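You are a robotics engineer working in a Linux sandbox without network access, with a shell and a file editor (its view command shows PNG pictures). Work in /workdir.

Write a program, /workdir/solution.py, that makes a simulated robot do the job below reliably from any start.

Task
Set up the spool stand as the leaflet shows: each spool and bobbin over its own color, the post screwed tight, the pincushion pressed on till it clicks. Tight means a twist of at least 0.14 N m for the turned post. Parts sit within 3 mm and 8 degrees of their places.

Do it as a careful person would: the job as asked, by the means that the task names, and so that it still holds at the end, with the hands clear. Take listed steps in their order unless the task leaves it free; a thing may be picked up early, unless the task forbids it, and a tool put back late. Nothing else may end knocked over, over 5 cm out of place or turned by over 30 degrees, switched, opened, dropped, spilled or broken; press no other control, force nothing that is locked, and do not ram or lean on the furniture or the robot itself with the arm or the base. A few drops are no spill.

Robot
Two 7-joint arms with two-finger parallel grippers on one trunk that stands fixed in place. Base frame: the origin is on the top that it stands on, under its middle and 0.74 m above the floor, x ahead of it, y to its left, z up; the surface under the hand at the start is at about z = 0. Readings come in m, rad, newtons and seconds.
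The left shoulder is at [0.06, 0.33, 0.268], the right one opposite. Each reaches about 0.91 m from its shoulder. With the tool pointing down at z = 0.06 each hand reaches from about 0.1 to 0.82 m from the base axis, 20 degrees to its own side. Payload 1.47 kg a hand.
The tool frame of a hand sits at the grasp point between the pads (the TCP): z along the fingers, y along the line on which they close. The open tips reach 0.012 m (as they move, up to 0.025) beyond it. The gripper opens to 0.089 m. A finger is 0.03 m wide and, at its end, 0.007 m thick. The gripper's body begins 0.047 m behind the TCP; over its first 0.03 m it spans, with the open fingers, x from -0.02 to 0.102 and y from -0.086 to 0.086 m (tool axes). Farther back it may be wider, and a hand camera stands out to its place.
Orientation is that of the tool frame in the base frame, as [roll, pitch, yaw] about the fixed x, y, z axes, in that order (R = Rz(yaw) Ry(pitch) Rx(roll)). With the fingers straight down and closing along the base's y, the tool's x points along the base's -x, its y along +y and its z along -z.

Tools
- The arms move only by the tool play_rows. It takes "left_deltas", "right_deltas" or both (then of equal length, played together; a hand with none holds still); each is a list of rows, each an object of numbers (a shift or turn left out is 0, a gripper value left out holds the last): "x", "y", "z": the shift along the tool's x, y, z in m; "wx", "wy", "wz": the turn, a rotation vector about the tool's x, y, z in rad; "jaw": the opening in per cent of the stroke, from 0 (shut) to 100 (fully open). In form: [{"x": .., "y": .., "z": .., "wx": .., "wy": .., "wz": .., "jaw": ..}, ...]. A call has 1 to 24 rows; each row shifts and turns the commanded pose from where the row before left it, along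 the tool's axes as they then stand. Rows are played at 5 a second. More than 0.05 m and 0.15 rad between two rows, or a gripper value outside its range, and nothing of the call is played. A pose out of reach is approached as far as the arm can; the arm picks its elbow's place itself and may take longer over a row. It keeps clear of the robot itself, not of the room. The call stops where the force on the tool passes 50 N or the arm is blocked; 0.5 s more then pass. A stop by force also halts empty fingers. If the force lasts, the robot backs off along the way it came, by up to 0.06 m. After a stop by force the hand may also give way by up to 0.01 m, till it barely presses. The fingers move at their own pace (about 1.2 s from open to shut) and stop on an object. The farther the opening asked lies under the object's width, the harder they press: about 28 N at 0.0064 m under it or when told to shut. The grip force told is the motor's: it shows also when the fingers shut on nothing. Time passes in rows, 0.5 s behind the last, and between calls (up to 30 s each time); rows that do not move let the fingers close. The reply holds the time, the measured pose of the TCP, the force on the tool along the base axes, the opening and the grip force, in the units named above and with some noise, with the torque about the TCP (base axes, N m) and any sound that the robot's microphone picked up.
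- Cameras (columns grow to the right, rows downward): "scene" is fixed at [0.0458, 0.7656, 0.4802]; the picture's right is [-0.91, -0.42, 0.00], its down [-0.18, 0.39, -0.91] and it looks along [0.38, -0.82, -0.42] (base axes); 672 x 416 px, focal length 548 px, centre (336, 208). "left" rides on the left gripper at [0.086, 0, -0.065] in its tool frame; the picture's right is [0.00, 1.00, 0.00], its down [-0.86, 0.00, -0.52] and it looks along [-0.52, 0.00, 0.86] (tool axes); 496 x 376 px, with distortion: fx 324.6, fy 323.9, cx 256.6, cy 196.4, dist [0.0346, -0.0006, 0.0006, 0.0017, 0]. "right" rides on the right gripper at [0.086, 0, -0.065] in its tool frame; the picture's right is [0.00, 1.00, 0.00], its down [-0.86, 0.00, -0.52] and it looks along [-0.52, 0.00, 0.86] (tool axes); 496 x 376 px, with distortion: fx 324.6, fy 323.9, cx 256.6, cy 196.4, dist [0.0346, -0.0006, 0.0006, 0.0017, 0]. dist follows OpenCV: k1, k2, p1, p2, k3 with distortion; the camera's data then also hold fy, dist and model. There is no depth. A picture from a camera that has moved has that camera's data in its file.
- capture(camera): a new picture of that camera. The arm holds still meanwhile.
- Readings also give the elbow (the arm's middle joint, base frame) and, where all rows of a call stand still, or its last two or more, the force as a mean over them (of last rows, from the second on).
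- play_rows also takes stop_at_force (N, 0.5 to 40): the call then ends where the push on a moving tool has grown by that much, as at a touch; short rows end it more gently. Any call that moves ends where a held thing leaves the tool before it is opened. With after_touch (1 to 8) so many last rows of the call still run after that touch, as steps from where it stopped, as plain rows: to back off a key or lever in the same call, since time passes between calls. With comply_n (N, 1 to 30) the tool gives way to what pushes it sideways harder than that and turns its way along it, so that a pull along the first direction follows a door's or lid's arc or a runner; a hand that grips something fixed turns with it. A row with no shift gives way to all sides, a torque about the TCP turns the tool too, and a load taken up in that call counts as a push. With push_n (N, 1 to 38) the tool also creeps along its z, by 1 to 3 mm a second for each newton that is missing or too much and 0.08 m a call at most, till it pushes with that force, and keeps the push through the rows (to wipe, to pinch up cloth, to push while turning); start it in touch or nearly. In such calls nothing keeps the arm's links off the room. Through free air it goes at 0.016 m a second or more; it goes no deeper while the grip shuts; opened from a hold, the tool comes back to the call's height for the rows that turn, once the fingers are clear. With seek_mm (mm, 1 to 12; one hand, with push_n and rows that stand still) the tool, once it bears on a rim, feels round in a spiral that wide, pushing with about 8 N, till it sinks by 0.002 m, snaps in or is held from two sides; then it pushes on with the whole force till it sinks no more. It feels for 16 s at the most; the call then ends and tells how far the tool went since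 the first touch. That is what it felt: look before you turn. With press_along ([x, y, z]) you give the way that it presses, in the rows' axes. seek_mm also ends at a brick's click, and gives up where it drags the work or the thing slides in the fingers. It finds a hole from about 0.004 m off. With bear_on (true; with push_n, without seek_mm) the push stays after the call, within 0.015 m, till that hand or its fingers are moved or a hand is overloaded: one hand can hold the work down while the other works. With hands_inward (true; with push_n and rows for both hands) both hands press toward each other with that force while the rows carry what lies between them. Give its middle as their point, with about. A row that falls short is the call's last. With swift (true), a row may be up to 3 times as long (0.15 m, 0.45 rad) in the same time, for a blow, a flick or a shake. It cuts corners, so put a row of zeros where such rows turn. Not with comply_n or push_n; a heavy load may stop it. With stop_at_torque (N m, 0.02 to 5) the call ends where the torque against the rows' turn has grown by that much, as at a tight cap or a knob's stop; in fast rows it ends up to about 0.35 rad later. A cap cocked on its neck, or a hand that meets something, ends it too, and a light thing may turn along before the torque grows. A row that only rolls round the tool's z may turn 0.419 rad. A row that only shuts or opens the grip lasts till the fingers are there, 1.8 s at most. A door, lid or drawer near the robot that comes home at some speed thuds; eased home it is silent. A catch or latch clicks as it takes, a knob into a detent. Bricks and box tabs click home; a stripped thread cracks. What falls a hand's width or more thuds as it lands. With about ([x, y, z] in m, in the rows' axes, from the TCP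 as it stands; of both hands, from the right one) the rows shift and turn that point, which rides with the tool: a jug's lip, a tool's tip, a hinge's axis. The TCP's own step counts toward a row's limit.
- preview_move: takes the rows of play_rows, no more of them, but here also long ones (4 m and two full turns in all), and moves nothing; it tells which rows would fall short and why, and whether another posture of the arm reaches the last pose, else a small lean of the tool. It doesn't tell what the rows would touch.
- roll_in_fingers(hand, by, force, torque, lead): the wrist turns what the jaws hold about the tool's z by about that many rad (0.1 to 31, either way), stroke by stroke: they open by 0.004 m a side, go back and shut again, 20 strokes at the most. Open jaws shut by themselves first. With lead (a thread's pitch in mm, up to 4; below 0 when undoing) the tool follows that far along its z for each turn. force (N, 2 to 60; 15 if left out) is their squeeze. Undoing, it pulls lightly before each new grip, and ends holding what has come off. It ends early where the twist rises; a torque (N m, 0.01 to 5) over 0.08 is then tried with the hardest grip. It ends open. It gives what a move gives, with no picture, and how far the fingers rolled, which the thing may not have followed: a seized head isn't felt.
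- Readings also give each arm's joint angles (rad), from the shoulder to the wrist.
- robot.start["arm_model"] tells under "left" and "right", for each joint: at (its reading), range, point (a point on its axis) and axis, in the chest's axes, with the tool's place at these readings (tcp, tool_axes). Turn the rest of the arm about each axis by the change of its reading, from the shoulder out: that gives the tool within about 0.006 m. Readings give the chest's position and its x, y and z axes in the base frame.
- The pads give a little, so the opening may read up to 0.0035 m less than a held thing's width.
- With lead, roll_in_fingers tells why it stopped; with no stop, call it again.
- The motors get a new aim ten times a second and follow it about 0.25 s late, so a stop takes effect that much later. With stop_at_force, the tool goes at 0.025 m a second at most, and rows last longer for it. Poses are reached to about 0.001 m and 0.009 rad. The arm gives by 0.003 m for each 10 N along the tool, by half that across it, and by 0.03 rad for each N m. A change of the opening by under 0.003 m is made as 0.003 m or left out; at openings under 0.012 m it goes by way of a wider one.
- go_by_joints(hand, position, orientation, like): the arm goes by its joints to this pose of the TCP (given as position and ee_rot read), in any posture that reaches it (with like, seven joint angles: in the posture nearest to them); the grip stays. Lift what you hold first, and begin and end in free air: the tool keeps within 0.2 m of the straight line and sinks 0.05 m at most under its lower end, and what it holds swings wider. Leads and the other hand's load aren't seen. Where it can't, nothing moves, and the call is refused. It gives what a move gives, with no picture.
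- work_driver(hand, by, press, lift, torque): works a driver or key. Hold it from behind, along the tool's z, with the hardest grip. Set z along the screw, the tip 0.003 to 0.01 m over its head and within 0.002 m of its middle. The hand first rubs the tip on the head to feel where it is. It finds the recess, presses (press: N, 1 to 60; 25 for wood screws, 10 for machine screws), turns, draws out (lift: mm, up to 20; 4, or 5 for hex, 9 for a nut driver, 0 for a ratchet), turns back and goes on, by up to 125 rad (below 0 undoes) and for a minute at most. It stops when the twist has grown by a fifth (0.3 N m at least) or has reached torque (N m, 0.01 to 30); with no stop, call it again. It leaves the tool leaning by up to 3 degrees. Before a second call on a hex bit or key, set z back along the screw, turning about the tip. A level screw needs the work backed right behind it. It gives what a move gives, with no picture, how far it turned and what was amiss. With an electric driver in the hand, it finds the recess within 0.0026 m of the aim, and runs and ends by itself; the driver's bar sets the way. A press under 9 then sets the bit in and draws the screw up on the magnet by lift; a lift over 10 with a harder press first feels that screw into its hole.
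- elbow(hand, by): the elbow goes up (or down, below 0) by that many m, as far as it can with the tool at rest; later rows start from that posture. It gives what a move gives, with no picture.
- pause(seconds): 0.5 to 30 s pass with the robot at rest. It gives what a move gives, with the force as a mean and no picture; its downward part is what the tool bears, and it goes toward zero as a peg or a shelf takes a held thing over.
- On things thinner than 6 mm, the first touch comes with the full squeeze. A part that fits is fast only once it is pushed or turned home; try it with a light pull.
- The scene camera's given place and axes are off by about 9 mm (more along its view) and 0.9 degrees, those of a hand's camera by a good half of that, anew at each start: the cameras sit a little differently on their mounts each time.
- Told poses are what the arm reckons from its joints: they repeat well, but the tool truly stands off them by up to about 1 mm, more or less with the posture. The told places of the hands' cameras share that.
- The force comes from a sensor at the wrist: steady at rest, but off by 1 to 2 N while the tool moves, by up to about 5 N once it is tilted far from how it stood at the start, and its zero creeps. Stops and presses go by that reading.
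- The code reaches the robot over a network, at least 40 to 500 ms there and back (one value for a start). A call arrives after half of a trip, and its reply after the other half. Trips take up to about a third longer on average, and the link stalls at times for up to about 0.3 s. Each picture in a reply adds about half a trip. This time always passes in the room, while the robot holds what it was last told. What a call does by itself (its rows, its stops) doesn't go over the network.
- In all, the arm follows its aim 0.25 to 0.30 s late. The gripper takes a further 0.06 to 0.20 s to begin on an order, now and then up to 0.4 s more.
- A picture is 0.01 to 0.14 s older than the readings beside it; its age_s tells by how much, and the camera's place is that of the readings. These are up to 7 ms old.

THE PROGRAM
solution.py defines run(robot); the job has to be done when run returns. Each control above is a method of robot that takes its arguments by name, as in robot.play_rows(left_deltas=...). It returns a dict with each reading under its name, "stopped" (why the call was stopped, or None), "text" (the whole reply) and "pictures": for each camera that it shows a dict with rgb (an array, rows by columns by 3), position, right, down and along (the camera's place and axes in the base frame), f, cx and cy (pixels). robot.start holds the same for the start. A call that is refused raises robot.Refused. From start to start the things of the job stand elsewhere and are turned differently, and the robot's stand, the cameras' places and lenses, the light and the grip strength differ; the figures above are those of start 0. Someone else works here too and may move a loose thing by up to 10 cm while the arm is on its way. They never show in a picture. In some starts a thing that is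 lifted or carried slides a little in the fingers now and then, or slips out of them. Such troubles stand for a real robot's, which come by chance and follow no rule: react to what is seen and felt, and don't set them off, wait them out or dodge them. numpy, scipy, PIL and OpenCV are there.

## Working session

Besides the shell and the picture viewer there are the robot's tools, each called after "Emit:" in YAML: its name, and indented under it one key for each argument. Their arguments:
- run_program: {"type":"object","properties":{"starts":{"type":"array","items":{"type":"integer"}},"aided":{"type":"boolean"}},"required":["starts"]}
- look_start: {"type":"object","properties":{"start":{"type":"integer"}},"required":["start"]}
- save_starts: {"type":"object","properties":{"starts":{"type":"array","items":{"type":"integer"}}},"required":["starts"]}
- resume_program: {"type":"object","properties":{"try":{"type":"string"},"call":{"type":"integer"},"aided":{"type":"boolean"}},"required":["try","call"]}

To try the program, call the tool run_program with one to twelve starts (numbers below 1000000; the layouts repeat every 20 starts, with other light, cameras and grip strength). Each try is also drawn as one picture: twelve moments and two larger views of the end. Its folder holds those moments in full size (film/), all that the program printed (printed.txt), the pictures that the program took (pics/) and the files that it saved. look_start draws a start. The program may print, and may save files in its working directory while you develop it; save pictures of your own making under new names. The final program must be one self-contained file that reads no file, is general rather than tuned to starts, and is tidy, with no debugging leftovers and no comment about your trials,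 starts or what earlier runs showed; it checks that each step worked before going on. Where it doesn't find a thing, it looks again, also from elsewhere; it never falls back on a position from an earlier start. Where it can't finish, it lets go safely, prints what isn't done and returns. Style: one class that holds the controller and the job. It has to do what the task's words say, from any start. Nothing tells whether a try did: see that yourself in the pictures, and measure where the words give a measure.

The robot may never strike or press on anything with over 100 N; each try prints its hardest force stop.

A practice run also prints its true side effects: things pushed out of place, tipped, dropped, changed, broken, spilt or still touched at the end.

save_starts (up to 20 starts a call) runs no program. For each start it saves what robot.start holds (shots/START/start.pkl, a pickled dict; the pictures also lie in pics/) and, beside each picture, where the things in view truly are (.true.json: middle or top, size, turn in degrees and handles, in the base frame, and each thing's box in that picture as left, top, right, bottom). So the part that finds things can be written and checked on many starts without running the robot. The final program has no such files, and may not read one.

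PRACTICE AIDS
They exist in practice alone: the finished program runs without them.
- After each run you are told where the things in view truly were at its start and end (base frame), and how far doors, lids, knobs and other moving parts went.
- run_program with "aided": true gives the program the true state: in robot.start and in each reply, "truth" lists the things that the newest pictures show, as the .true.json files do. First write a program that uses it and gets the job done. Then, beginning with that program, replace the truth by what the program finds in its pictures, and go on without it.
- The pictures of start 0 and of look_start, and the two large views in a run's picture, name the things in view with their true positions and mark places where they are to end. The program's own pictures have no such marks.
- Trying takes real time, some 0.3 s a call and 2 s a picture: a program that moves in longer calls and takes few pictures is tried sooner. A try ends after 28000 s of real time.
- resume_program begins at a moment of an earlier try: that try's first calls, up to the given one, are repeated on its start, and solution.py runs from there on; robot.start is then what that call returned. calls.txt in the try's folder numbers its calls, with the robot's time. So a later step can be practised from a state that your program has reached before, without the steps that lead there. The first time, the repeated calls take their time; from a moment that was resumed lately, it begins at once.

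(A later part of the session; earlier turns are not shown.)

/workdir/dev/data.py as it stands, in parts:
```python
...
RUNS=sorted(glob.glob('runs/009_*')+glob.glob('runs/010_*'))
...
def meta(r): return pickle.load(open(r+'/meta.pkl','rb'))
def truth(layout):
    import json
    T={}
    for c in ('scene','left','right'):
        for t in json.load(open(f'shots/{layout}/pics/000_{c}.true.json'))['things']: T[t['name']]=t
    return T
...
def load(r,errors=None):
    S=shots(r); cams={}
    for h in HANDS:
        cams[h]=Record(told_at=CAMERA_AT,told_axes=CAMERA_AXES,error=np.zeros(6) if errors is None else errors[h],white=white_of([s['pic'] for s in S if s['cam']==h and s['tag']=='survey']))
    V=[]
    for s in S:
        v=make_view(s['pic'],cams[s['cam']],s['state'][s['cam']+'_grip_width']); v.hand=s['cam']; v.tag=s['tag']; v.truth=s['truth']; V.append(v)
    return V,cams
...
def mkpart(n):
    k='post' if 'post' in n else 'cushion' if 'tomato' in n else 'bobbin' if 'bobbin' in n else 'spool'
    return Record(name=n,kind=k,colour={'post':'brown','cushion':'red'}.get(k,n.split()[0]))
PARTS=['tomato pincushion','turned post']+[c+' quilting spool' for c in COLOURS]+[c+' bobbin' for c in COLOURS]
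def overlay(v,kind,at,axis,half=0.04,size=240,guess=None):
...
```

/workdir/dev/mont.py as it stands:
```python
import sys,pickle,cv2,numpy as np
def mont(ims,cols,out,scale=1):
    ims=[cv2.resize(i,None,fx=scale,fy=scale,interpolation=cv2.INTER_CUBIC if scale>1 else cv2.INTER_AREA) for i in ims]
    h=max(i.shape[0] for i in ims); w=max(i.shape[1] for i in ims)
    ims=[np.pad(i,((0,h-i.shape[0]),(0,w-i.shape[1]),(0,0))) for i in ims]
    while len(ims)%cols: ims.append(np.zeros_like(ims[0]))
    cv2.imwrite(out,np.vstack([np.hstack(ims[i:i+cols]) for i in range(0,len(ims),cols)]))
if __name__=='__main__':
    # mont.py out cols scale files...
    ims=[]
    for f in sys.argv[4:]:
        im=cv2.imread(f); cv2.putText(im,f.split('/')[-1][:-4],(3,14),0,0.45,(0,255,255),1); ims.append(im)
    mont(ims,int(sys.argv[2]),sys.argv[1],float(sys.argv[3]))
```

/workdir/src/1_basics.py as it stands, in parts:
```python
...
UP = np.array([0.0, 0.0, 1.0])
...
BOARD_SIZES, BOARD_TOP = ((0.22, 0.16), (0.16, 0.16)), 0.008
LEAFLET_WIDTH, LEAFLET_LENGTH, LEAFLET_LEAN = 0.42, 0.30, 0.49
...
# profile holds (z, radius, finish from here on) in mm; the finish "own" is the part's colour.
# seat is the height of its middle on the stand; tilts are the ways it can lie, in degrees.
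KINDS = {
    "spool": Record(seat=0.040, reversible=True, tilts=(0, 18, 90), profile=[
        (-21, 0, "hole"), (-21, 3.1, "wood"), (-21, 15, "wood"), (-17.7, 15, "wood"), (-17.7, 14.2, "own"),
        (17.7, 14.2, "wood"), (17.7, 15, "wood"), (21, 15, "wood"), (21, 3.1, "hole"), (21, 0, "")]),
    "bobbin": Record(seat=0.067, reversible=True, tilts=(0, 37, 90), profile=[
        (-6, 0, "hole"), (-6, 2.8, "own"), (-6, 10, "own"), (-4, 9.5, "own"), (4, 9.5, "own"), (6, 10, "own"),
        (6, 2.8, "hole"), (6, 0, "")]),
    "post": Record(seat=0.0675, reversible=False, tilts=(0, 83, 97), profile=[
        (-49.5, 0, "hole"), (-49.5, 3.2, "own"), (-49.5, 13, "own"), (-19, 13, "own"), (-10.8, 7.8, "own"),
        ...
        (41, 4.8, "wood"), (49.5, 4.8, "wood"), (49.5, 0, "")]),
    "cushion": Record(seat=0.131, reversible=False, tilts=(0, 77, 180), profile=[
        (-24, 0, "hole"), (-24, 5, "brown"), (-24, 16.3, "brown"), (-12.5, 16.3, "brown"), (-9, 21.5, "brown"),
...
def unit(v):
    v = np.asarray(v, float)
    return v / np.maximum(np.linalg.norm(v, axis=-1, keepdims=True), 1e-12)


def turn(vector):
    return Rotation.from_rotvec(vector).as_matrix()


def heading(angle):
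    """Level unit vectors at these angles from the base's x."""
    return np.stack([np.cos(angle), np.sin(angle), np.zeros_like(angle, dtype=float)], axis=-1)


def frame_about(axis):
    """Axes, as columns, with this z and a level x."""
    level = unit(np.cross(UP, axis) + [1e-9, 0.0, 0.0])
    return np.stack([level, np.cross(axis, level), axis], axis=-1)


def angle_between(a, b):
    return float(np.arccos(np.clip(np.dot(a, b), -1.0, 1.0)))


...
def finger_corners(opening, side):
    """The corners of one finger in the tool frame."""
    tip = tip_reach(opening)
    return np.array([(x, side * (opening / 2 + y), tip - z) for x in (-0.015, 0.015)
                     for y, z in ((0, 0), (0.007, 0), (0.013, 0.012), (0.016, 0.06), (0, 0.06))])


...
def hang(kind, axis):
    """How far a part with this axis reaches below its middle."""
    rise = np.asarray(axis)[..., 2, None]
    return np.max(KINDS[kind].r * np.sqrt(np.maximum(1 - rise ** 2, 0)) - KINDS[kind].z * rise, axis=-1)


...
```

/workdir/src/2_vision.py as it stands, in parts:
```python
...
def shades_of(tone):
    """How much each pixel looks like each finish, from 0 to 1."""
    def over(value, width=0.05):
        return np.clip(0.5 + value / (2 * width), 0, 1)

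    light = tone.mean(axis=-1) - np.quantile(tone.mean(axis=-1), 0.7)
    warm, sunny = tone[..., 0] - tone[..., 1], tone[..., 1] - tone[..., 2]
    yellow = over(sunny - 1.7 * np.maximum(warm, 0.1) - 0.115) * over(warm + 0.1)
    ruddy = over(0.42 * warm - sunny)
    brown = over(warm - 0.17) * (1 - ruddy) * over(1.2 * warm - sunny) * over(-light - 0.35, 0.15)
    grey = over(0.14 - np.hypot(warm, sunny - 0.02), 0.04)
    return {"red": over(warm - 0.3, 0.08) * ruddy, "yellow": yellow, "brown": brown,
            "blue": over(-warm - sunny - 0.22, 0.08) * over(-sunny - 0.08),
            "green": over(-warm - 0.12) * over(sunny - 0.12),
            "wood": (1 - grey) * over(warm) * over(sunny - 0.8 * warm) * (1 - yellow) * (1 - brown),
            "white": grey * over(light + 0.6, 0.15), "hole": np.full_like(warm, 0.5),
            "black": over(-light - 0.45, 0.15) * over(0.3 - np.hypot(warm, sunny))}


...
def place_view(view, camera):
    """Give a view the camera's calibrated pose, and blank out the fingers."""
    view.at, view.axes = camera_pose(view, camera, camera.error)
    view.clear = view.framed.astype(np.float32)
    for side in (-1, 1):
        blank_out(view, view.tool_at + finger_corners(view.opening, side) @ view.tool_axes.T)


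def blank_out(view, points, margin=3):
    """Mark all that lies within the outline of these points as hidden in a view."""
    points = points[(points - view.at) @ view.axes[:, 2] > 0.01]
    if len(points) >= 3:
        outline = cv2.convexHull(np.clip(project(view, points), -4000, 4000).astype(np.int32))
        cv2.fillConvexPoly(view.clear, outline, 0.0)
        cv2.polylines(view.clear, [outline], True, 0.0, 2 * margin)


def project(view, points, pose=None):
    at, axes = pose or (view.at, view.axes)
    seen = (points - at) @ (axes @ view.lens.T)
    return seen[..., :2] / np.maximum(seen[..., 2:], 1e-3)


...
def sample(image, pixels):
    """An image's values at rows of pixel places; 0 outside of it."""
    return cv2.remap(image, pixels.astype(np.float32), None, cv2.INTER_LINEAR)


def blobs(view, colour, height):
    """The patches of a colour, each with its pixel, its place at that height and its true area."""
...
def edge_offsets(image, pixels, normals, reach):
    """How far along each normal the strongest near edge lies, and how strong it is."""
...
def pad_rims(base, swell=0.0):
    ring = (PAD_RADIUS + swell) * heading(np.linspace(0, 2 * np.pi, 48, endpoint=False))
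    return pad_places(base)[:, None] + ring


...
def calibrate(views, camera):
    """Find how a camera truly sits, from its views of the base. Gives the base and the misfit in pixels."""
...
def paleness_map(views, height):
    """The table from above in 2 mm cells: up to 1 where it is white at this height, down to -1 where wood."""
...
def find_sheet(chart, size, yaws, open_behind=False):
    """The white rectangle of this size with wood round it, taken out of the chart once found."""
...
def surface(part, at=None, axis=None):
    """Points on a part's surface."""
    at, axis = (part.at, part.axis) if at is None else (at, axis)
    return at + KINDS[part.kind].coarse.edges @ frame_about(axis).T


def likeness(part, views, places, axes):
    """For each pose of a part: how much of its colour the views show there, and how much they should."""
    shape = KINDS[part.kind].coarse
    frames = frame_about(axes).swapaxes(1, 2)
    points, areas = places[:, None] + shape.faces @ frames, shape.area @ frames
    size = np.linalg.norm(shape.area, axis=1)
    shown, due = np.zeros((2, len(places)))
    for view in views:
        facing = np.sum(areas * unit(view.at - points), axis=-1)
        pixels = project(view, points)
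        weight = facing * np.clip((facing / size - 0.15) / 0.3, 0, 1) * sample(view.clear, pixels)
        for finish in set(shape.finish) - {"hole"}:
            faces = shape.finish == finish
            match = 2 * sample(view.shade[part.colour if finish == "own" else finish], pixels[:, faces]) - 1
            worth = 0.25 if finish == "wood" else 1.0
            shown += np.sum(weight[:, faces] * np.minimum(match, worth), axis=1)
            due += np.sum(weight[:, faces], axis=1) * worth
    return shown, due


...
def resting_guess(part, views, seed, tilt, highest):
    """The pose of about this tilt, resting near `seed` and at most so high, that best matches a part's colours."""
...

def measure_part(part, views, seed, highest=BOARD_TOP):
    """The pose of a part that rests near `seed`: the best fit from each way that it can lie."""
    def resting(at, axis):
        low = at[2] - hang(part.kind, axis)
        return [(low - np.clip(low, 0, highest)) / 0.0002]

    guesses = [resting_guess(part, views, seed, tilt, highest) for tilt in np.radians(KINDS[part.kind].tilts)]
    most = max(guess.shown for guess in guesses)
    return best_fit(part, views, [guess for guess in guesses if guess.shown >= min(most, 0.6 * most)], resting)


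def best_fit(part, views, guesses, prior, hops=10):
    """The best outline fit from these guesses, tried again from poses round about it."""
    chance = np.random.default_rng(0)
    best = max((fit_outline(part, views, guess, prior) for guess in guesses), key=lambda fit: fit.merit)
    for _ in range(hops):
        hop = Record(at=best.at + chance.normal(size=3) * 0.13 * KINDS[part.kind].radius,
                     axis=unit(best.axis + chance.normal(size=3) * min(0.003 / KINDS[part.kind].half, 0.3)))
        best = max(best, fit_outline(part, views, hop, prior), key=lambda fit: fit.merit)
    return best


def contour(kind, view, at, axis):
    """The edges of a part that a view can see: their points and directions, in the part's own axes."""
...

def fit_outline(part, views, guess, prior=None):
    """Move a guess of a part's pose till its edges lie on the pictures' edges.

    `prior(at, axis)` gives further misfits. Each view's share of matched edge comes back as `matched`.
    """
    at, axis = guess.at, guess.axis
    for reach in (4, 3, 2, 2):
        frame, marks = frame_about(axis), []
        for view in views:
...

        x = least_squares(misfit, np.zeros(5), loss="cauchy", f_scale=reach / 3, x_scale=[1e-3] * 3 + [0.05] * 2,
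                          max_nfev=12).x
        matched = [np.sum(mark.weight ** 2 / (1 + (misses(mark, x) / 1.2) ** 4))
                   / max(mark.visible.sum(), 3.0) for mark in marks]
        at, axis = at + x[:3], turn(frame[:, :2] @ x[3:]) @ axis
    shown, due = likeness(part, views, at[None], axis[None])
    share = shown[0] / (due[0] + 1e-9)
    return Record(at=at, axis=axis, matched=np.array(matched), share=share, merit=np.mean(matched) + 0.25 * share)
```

```bash
cd /workdir && python - <<'E'
s=open('src/2_vision.py').read()
a=s.index("def measure_part"); b=s.index("def best_fit")
s=s[:a]+'''def measure_part(part, views, seed, highest, hops=10):
    """The pose of a part that rests near `seed`: the best fit from each way that it can lie."""
    guesses = [resting_guess(part, views, seed, tilt, highest) for tilt in np.radians(KINDS[part.kind].tilts)]
    most = max(guess.shown for guess in guesses)
    guesses = [guess for guess in guesses if guess.shown >= min(most, 0.6 * most)]
    return settle(part, views, best_fit(part, views, guesses, resting(part, highest), hops), highest)


def resting(part, highest, rise=None):
    """Misfits for a part that sinks into the table, lies above `highest`, or whose axis lacks this rise."""
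    def prior(at, axis):
        low = at[2] - hang(part.kind, axis)
        askew = [] if rise is None else axis[:2] if abs(rise) == 1 else [axis[2] - rise]
        return np.append(np.divide(askew, 0.001), (low - np.clip(low, 0, highest)) / 0.0002)
    return prior


def settle(part, views, fit, highest):
    """Make exact a fit that nearly stands or lies flat."""
    for tilt in np.radians(KINDS[part.kind].flat):
        for flip in (1, -1)[:1 + KINDS[part.kind].reversible]:
            if abs(angle_between(flip * fit.axis, UP) - tilt) < 0.14:
                axis = np.sin(tilt) * unit(flip * fit.axis * [1, 1, 0]) + np.cos(tilt) * UP
                return fit_outline(part, views, Record(at=fit.at, axis=axis), resting(part, highest, np.cos(tilt)))
    return fit


def search_part(part, views, highest_at):
    """The best fit of a part among all patches of its colour on the table, or None."""
    shape, seeds = KINDS[part.kind], []
    patches = [blob for view in views for blob in blobs(view, part.colour, shape.radius + 0.004)
               if 0.03 < blob.area / (4 * shape.half * shape.radius) < 3
               and 0.0 < blob.at[0] < 0.75 and abs(blob.at[1]) < 0.65]
    for blob in sorted(patches, key=lambda blob: abs(np.log(blob.area / (3 * shape.half * shape.radius)))):
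        if all(np.linalg.norm(blob.at - seed) > shape.radius for seed in seeds):
            seeds.append(blob.at)
    fits = []
    for seed in seeds[:8]:
        near = [view for view in views if sample(view.clear, project(view, seed + heading(np.arange(6.0))[None] * 0.012)).any()]
        if near:
            fits.append(measure_part(part, near, seed, highest_at(seed), hops=3))
    return max((fit for fit in fits if fit.share > 0.1), key=lambda fit: fit.merit, default=None)


'''+s[b:]
s=s.replace('''def blank_out(view, points, margin=3):
    """Mark all that lies within the outline of these points as hidden in a view."""
    points = points[(points - view.at) @ view.axes[:, 2] > 0.01]
    if len(points) >= 3:
        outline = cv2.convexHull(np.clip(project(view, points), -4000, 4000).astype(np.int32))
        cv2.fillConvexPoly(view.clear, outline, 0.0)
        cv2.polylines(view.clear, [outline], True, 0.0, 2 * margin)
''','''def without(view, things):
    """A view with these things hidden, each given as points that its outline encloses."""
    clear = view.clear.copy()
    for points in things:
        points = points[(points - view.at) @ view.axes[:, 2] > 0.01]
        if len(points) >= 3:
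            outline = cv2.convexHull(np.clip(project(view, points), -4000, 4000).astype(np.int32))
            cv2.fillConvexPoly(clear, outline, 0.0)
            cv2.polylines(clear, [outline], True, 0.0, 4)
    return Record(**{**vars(view), "clear": clear})
''')
s=s.replace('''    for side in (-1, 1):
        blank_out(view, view.tool_at + finger_corners(view.opening, side) @ view.tool_axes.T)
''','''    fingers = [view.tool_at + finger_corners(view.opening, side) @ view.tool_axes.T for side in (-1, 1)]
    view.clear = without(view, fingers).clear
''')
s=s.replace('''    return Record(at=at, axis=axis, matched=np.array(matched), share=share, merit=np.mean(matched) + 0.25 * share)''','''    overall = np.average(matched, weights=[mark.visible.sum() + 1e-6 for mark in marks])
    return Record(at=at, axis=axis, matched=np.array(matched), share=share, merit=overall + 0.25 * share)''')
s+='''def leaflet_axes(leaflet):
    """The sheet's axes as columns: into it, along its foot, and up its face."""
    return turn(leaflet.yaw * UP) @ turn([0.0, LEAFLET_LEAN, 0.0])


def leaflet_face(leaflet):
    """Points all over the leaflet's printed face."""
    along, up = np.meshgrid(np.linspace(-0.5, 0.5, 15) * LEAFLET_WIDTH, np.linspace(0, LEAFLET_LENGTH, 12))
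    return leaflet.at + np.column_stack([0 * up.ravel(), along.ravel(), up.ravel()]) @ leaflet_axes(leaflet).T


def find_furniture(views):
    """The boards and the leaflet, whose place is the middle of its foot."""
    chart = paleness_map(views, 0.75 * BOARD_TOP)
    boards = [find_sheet(chart, size, np.arange(0, np.pi, 0.09)) for size in BOARD_SIZES]
    leaflet = find_sheet(chart, (0.04, LEAFLET_WIDTH), np.arange(-0.7, 0.7, 0.07), open_behind=True)
    leaflet.at = leaflet.at - 0.018 * heading(leaflet.yaw)
    return boards, leaflet


'''
open('src/2_vision.py','w').write(s)
s=open('src/1_basics.py').read()
s=s.replace('tilts=(0, 18, 90),','tilts=(0, 18, 90), flat=(0, 90),').replace('tilts=(0, 37, 90),','tilts=(0, 37, 90), flat=(0, 90),').replace('tilts=(0, 83, 97),','tilts=(0, 83, 97), flat=(0,),').replace('tilts=(0, 77, 180),','tilts=(0, 77, 180), flat=(0, 77, 180),')
s=s.replace("# seat is the height of its middle on the stand; tilts are the ways it can lie, in degrees.","# seat is the height of its middle on the stand. In degrees, tilts are the ways that it is\n# likely to lie, and flat the exact ones on level ground.")
open('src/1_basics.py','w').write(s)
E
cat > dev/t7.py <<'E'
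exec(open('dev/data.py').read())
ERR=pickle.load(open('v/err.pkl','rb')); ims=[]
for r in RUNS:
    V,c=load(r,ERR[r]); T=meta(r)['T']; t=time.time()
    b=calibrate([v for v in V if v.hand=='left' and v.tag=='cal'],c['left'])[0]
    vs=[v for v in V if v.tag=='survey']; boards,L=find_furniture(vs); TL=T['spool stand leaflet']
    hide=[leaflet_face(L),*pad_rims(b,0.001)]
    line=r[-2:]+' L%s %.2f'%(np.round((L.at+0.0965*heading(L.yaw)-TL['centre'])[:2]*1e3),L.score)
    for n in PARTS:
        p=mkpart(n); f=search_part(p,[without(v,hide) for v in vs],lambda at:0.008); tr=vs[-1].truth[n]
        if f is None: line+=' | %s NONE'%n; continue
        tilt=lambda a: np.degrees(np.arccos(abs(a[2]) if KINDS[p.kind].reversible else a[2]))
        e=np.linalg.norm(f.at-tr['centre'])*1e3; te=tilt(f.axis)-tr['tilt']
        line+=' | %s%.0f %.0f %.2f/%.2f'%((n+' BAD ') if e>5 or abs(te)>12 else '',e,te,f.share,f.merit)
        p.at,p.axis=f.at,f.axis; hide.append(surface(p))
    print(line,'%.0fs'%(time.time()-t))
E
python dev/t7.py
```

```text
24 L[-1.  2.] 0.70 | 1 -0 0.73/0.82 | turned post BAD 495 7 0.80/0.91 | 2 0 0.60/0.83 | 2 0 0.41/0.88 | 1 -0 0.69/0.75 | 1 0 0.86/0.97 | 1 0 0.87/1.14 | 1 0 0.76/0.94 20s
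28 L[-2.  2.] 0.71 | 1 -0 0.78/0.85 | 1 -2 0.49/0.92 | 3 0 0.60/0.93 | 3 0 0.68/0.81 | 3 0 0.41/0.83 | 3 0 0.94/1.02 | yellow bobbin BAD 5 -0 0.93/1.05 | 5 0 0.92/1.15 17s
22 L[-1.  3.] 0.77 | 2 0 0.52/0.81 | 3 2 0.56/0.92 | 0 0 0.49/0.85 | 0 -0 0.78/0.81 | 1 0 0.32/0.79 | 1 -2 0.92/1.15 | 1 0 0.92/1.08 | 1 7 0.77/0.87 19s
25 L[-1.  0.] 0.69 | tomato pincushion BAD 5 -0 0.78/1.01 | 1 -0 0.57/0.91 | 2 -0 0.72/0.71 | 3 -0 0.90/0.78 | 1 0 0.37/0.81 | 2 0 0.65/1.01 | 1 0 0.70/1.07 | 1 0 0.77/1.10 17s
26 L[-3.  2.] 0.74 | 2 0 0.52/0.85 | 2 -1 0.63/0.99 | 1 0 0.65/0.90 | 1 0 0.50/0.72 | 1 0 0.35/0.55 | 2 -5 0.94/0.82 | 2 -5 0.76/0.88 | 1 -0 0.55/0.83 13s
29 L[0. 1.] 0.69 | 1 0 0.54/0.81 | turned post BAD 13 -6 0.54/0.62 | 2 0 0.64/0.89 | 1 0 0.45/0.81 | 2 0 0.43/0.80 | 2 -0 0.75/0.86 | 2 0 0.87/1.09 | 1 0 0.54/0.95 26s
30 L[2. 2.] 0.72 | 3 0 0.82/0.72 | 2 1 0.70/0.93 | 2 0 0.68/0.89 | 2 0 0.52/0.84 | 2 0 0.26/0.66 | 2 -3 0.93/1.12 | 2 -0 0.94/0.98 | 3 1 0.85/0.99 20s
31 L[-5.  2.] 0.64 | tomato pincushion BAD 43 0 0.50/0.67 | turned post BAD 6 5 0.30/0.82 | red quilting spool BAD 8 0 0.40/0.46 | 1 0 0.48/0.82 | 2 0 0.13/0.72 | 2 0 0.45/0.87 | yellow bobbin BAD 160 42 0.99/1.10 | blue bobbin BAD 135 -28 0.93/0.89 35s
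33 L[0. 0.] 0.79 | tomato pincushion BAD 5 1 0.82/0.67 | 4 1 0.60/0.80 | 0 0 0.58/0.85 | 3 1 0.39/0.68 | 1 0 0.26/0.76 | 1 0 0.32/0.86 | 1 0 0.87/1.06 | 2 0 0.73/0.90 25s
36 L[-2. -2.] 0.73 | 2 0 0.51/0.73 | 1 1 0.49/0.86 | 1 0 0.63/0.90 | 3 -0 0.64/0.70 | 2 0 0.19/0.64 | 1 -2 0.91/0.97 | 2 0 0.67/0.94 | 2 0 0.36/0.81 19s
38 L[-2.  1.] 0.76 | 1 -0 0.70/0.89 | 2 0 0.46/0.91 | 0 0 0.59/0.85 | 0 0 0.63/0.74 | 0 0 0.35/0.68 | 1 0 0.89/0.98 | 0 0 0.82/1.00 | 1 -3 0.85/1.05 18s
```

```bash
cd /workdir && cat > dev/t8.py <<'E'
exec(open('dev/data.py').read())
ERR=pickle.load(open('v/err.pkl','rb')); ims=[]
for r,names in ((RUNS[0],['turned post']),(RUNS[5],['turned post']),(RUNS[7],['yellow bobbin','blue bobbin'])):
    V,c=load(r,ERR[r]); T=meta(r)['T']; t=time.time()
    b=calibrate([v for v in V if v.hand=='left' and v.tag=='cal'],c['left'])[0]
    vs=[v for v in V if v.tag=='survey']; boards,L=find_furniture(vs); hide=[leaflet_face(L),*pad_rims(b,0.001)]
    for n in names:
        p=mkpart(n); ws=[without(v,hide) for v in vs]; f=search_part(p,ws,lambda at:0.008); print(n,f)
        for v in ws:
            ims.append(overlay(v,p.kind,f.at,f.axis,0.09))
mont(ims,6,'v/a.png',1)
E
python dev/t8.py
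```

```text
turned post namespace(at=array([ 0.43323349, -0.61100385,  0.01382056]), axis=array([ 0.99813111,  0.05328602, -0.02991473]), matched=array([0.71104591]), share=np.float64(0.8040480076175256), merit=np.float64(0.912057913325758))
turned post namespace(at=array([ 0.28168636, -0.41688248,  0.01563451]), axis=array([-0.93473024,  0.34055822,  0.10148632]), matched=array([0.5723359 , 0.41722545]), share=np.float64(0.543235021544116), merit=np.float64(0.6226009012621359))
yellow bobbin namespace(at=array([ 0.25654086, -0.13289779,  0.01727358]), axis=array([-0.36368349, -0.56458022,  0.7409342 ]), matched=array([0.93646413, 0.        , 0.8280833 , 0.        ]), share=np.float64(0.9906187578417891), merit=np.float64(1.0960864144519156))
blue bobbin namespace(at=array([ 0.19912112, -0.18896413,  0.0116491 ]), axis=array([-0.12237272, -0.87051604, -0.47668306]), matched=array([0.62512454, 0.78746104, 0.59360131, 0.        ]), share=np.float64(0.9263215825949291), merit=np.float64(0.889157641691239))
```

View /workdir/v/a.png

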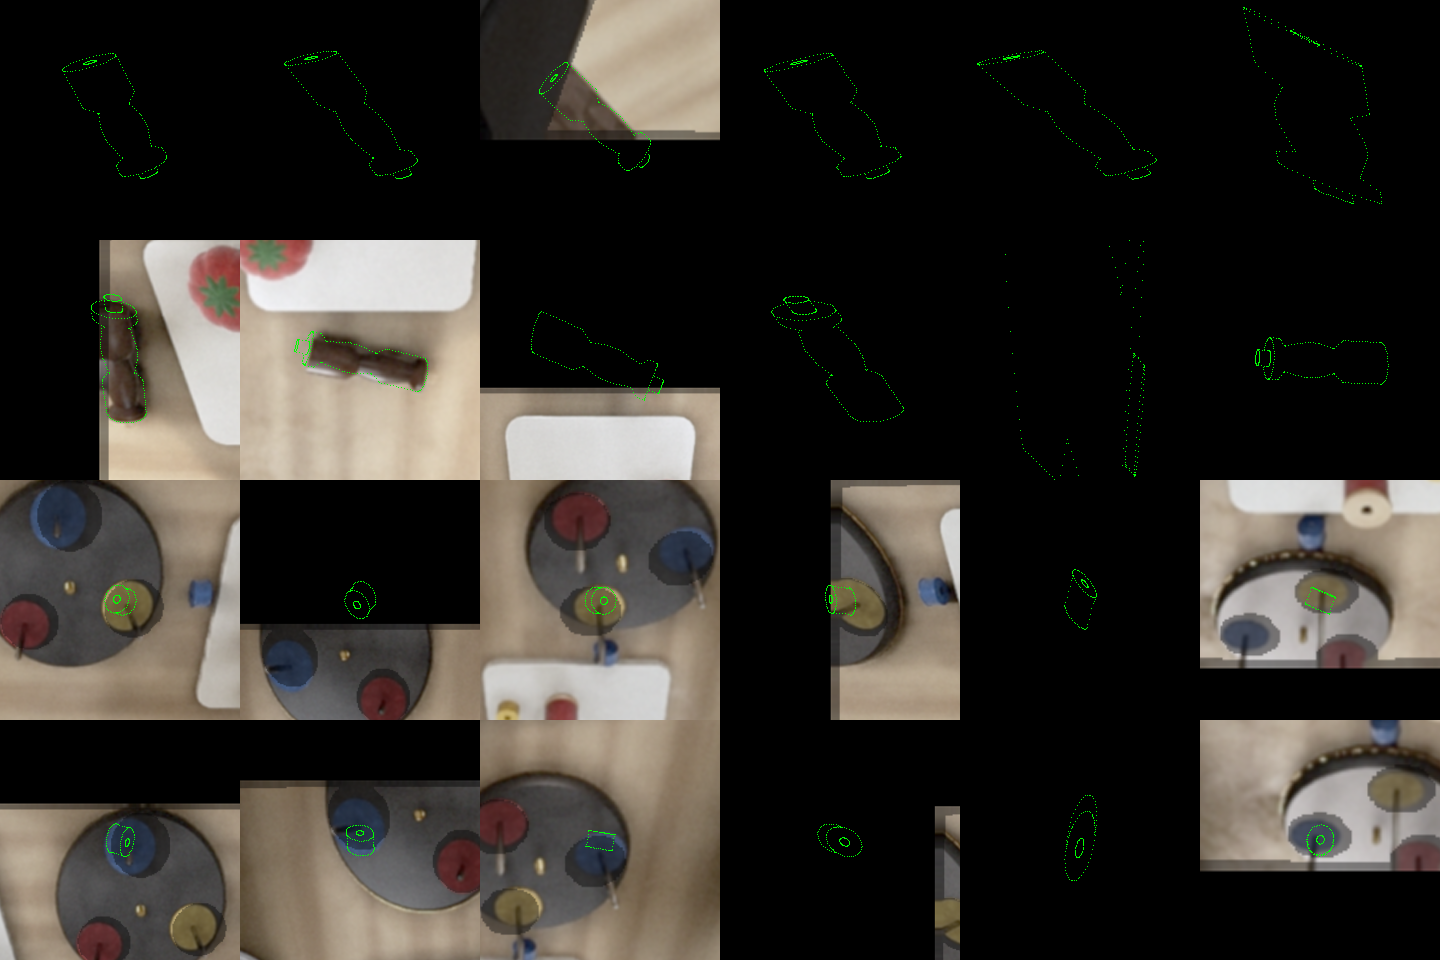

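```bash
cd /workdir && python - <<'E'
s=open('src/2_vision.py').read()
a=s.index("def fit_outline"); b=s.index("def leaflet_axes")
s=s[:a]+'''def mark_edges(kind, view, at, axis, reach):
    """The picture's edges next to a part's expected ones, each with its weight."""
    points, runs = (a @ frame_about(axis).T for a in contour(kind, view, at, axis))
    pixels = project(view, at + points)
    normals = unit((project(view, at + points + runs) - pixels)[:, ::-1] * [1, -1])
    offsets, strength = edge_offsets(view.contrast, pixels, normals, reach)
    strength /= sample(view.rgb, pixels[None])[0].mean(axis=1) + 15
    length = np.linalg.norm(np.cross(runs, unit(view.at - at)), axis=1) / 0.003
    visible = sample(view.clear, pixels[None])[0] * length
    return Record(view=view, points=points, edge=pixels + normals * offsets[:, None], normals=normals,
                  length=length.sum(), visible=visible.sum(), weight=visible * np.clip(strength / 0.15 - 0.2, 0, 1))


def fit_outline(part, views, guess, prior):
    """Move a guess of a part's pose till its edges lie on the pictures' edges.

    `prior(at, axis)` gives further misfits. With the pose come, for each view, the share of the
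    outline that is `seen` and the share of that which is `matched`; then the `share` of the part
    that has its colour, and a `merit` that sums these up.
    """
    def misses(mark, x):
        points = at + x[:3] + mark.points @ turn(frame_about(axis)[:, :2] @ x[3:]).T
        return np.sum((project(mark.view, points) - mark.edge) * mark.normals, axis=1)

    def moved(x):
        return at + x[:3], turn(frame_about(axis)[:, :2] @ x[3:]) @ axis

    def misfit(x):
        return np.concatenate([misses(mark, x) * np.sqrt(mark.weight) for mark in marks]
                              + [prior(*moved(x)), x * [300, 300, 300, 4, 4]])

    at, axis = guess.at, guess.axis
    for reach in (4, 3, 2, 2):
        marks = [mark_edges(part.kind, view, at, axis, reach) for view in views]
        x = least_squares(misfit, np.zeros(5), loss="cauchy", f_scale=reach / 3, x_scale=[1e-3] * 3 + [0.05] * 2,
                          max_nfev=6).x
        matched = np.array([np.sum(mark.weight / (1 + (misses(mark, x) / 1.2) ** 4)) for mark in marks])
        at, axis = moved(x)
    length, visible = np.array([(mark.length, mark.visible + 1e-6) for mark in marks]).T
    shown, due = likeness(part, views, at[None], axis[None])
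    share = shown[0] / (due[0] + 1e-9)
    return Record(at=at, axis=axis, seen=visible / length, matched=matched / visible, share=share,
                  merit=(matched.sum() + 0.25 * share * visible.sum()) / (visible.sum() + 0.3 * length.mean()))


'''+s[b:]
s=s.replace('''    guesses = [guess for guess in guesses if guess.shown >= min(most, 0.6 * most)]
''','''    guesses = [guess for guess in guesses if guess.shown >= min(most, 0.6 * most)]
    if part.kind == "post":
        guesses += [Record(at=guess.at - 0.008 * guess.axis, axis=-guess.axis) for guess in guesses]
''')
open('src/2_vision.py','w').write(s)
E
python dev/t7.py; python dev/t6.py
```

```text
24 L[-1.  2.] 0.70 | 1 -0 0.73/0.76 | 2 1 0.71/0.83 | 1 0 0.62/0.79 | 2 0 0.42/0.80 | 2 -0 0.70/0.63 | 1 0 0.86/0.92 | 1 0 0.86/1.03 | 1 0 0.76/0.90 25s
28 L[-2.  2.] 0.71 | 1 -0 0.78/0.79 | 1 -2 0.49/0.81 | 3 0 0.60/0.86 | 3 0 0.67/0.76 | 3 0 0.41/0.79 | 3 0 0.96/0.94 | yellow bobbin BAD 5 -0 0.93/0.95 | 5 0 0.92/1.01 21s
22 L[-1.  3.] 0.77 | 2 0 0.52/0.74 | 3 2 0.56/0.84 | 0 0 0.47/0.76 | 0 -0 0.79/0.76 | 1 0 0.32/0.74 | 1 -2 0.92/1.05 | 1 0 0.93/0.99 | 2 9 0.77/0.81 25s
25 L[-1.  0.] 0.69 | tomato pincushion BAD 6 -0 0.79/0.79 | 1 -1 0.57/0.84 | 2 -0 0.71/0.66 | 3 -0 0.91/0.70 | 1 0 0.36/0.72 | 2 0 0.65/0.88 | 1 0 0.70/0.97 | 1 0 0.78/1.02 22s
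26 L[-3.  2.] 0.74 | 1 0 0.53/0.80 | 2 -1 0.63/0.90 | 1 0 0.64/0.82 | 1 0 0.49/0.62 | 2 0 0.33/0.49 | 2 -5 0.94/0.74 | 2 -5 0.76/0.73 | 1 -0 0.55/0.74 18s
29 L[0. 1.] 0.69 | 1 0 0.54/0.73 | turned post BAD 6 -2 0.58/0.58 | 2 0 0.64/0.84 | 1 0 0.47/0.73 | 2 0 0.43/0.71 | 2 -0 0.75/0.82 | 2 0 0.88/1.01 | 1 0 0.54/0.87 33s
30 L[2. 2.] 0.72 | 4 0 0.83/0.66 | 2 1 0.71/0.84 | 2 0 0.67/0.81 | 2 0 0.53/0.77 | 2 0 0.25/0.58 | 2 -3 0.93/1.02 | 2 -0 0.94/0.92 | 3 1 0.85/0.91 26s
31 L[-5.  2.] 0.64 | tomato pincushion BAD 43 0 0.50/0.61 | turned post BAD 6 5 0.29/0.67 | red quilting spool BAD 7 0 0.41/0.41 | 1 0 0.49/0.74 | blue quilting spool NONE | 2 0 0.46/0.76 | 3 0 0.45/0.76 | blue bobbin BAD 135 -29 0.93/0.68 44s
33 L[0. 0.] 0.79 | 5 1 0.82/0.58 | 4 1 0.59/0.72 | 1 0 0.59/0.79 | 3 2 0.42/0.60 | 1 0 0.27/0.68 | 1 0 0.32/0.77 | 1 0 0.88/0.99 | 2 0 0.73/0.81 31s
36 L[-2. -2.] 0.73 | 2 0 0.51/0.66 | 1 1 0.49/0.75 | 1 0 0.65/0.83 | 3 -0 0.61/0.60 | 2 0 0.20/0.55 | 1 -3 0.90/0.84 | 2 0 0.67/0.86 | 2 0 0.36/0.74 23s
38 L[-2.  1.] 0.76 | 1 -0 0.70/0.80 | 2 -0 0.46/0.84 | 0 0 0.61/0.78 | 0 0 0.65/0.67 | 1 3 0.42/0.66 | 1 0 0.89/0.90 | 0 0 0.82/0.94 | 1 -3 0.85/0.93 22sTraceback (most recent call last):
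  File "/workdir/dev/t6.py", line 10, in <module>
    f=measure_part(p,vs,np.array(tr['centre'])+[0.003,-0.003,0])
TypeError: measure_part() missing 1 required positional argument: 'highest'
```

```bash
cd /workdir
python - <<'E'
s=open('/workdir/src/2_vision.py').read()
s=s.replace('over(-warm - sunny - 0.22, 0.08) * over(-sunny - 0.08)','over(-warm - sunny - 0.18, 0.06) * over(-sunny - 0.07)')
s=s.replace('np.clip((facing / size - 0.15) / 0.3, 0, 1)','np.clip((facing / size - 0.22) / 0.3, 0, 1)')
open('/workdir/src/2_vision.py','w').write(s)
E
cat runs/010_start25/printed.txt | cut -c1-250; grep -n "go_by" runs/010_start25/calls.txt | cut -c1-260 | head -30; ls runs/010_start25 runs/010_start25/film
```

```text
refused [0.1  0.16 0.12] [ 0.28 -1.92  1.    3.03  1.03  1.96 -2.76] it found no way there; nothing moved
1:1 2.8 s go_by_joints
2:2 4.5 s go_by_joints
4:4 7.1 s go_by_joints
6:6 11.9 s go_by_joints
8:8 14.2 s go_by_joints
10:10 17.4 s go_by_joints
12:12 21.0 s go_by_joints
14:14 23.9 s go_by_joints
16:16 26.4 s go_by_joints
18:18 28.9 s go_by_joints
20:20 31.7 s go_by_joints
22:22 34.8 s go_by_joints
24:24 37.7 s go_by_joints
26:26 41.7 s go_by_joints
27:27 44.5 s go_by_joints
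29:29 47.3 s go_by_joints
31:31 52.2 s go_by_joints
33:33 54.7 s go_by_joints
35:35 57.1 s go_by_joints
37:37 60.4 s go_by_joints
39:39 63.9 s go_by_joints
41:41 66.4 s go_by_joints
43:43 68.9 s go_by_joints
45:45 71.8 s go_by_joints
47:47 74.7 s go_by_joints
49:49 77.7 s go_by_joints
51:51 80.7 s go_by_joints
53:53 83.6 s go_by_joints
55:55 86.5 s go_by_joints
57:57 89.4 s go_by_joints
runs/010_start25:
calls.txt
film
film.png
meta.pkl
pics
printed.txt
shots.pkl
solution.py

runs/010_start25/film:
00_0s.png
01_14s.png
02_21s.png
03_32s.png
04_38s.png
05_52s.png
06_57s.png
07_69s.png
08_75s.png
09_87s.png
10_92s.png
11_107s.png
```

```bash
cd /workdir && grep -H . runs/009_*/printed.txt runs/010_*/printed.txt | cut -c1-220; ls runs/010_start25/film; python dev/mont.py v/a.png 2 1.2 runs/010_start25/film/07_69s.png runs/010_start25/film/10_92s.png shots/2/pics/000_scene.png shots/7/pics/000_scene.png
```

```text
runs/009_start28/printed.txt:refused [0.18 0.15 0.12] [ 0.26 -1.18  0.79  3.05  0.88  1.21 -1.2 ] it found no way there; nothing moved
runs/010_start22/printed.txt:stopped (left hand): the arm was blocked (forearm on something outside); the commanded pose is now the measured one
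runs/010_start25/printed.txt:refused [0.1  0.16 0.12] [ 0.28 -1.92  1.    3.03  1.03  1.96 -2.76] it found no way there; nothing moved
runs/010_start29/printed.txt:no ik [ 0.22916416 -0.30762687  0.1396564 ]
runs/010_start30/printed.txt:refused [ 0.19 -0.2   0.13] [ 0.1  -1.37  0.76  3.05  0.74  1.42 -2.43] it found no way there; nothing moved
runs/010_start30/printed.txt:refused [ 0.21 -0.21  0.13] [-0.46 -1.88  0.93  3.03  1.1   1.94 -1.52] it found no way there; nothing moved
runs/010_start30/printed.txt:refused [0.24 0.22 0.12] [-0.24 -1.28  0.84  3.05  0.94  1.31 -1.25] it found no way there; nothing moved
runs/010_start30/printed.txt:no ik [0.23743953 0.31127558 0.11605824]
runs/010_start31/printed.txt:no ik [ 0.23039544 -0.17140753  0.14511115]
runs/010_start38/printed.txt:no ik [0.25136049 0.32191414 0.1186564 ]
00_0s.png
01_14s.png
02_21s.png
03_32s.png
04_38s.png
05_52s.png
06_57s.png
07_69s.png
08_75s.png
09_87s.png
10_92s.png
11_107s.png
```

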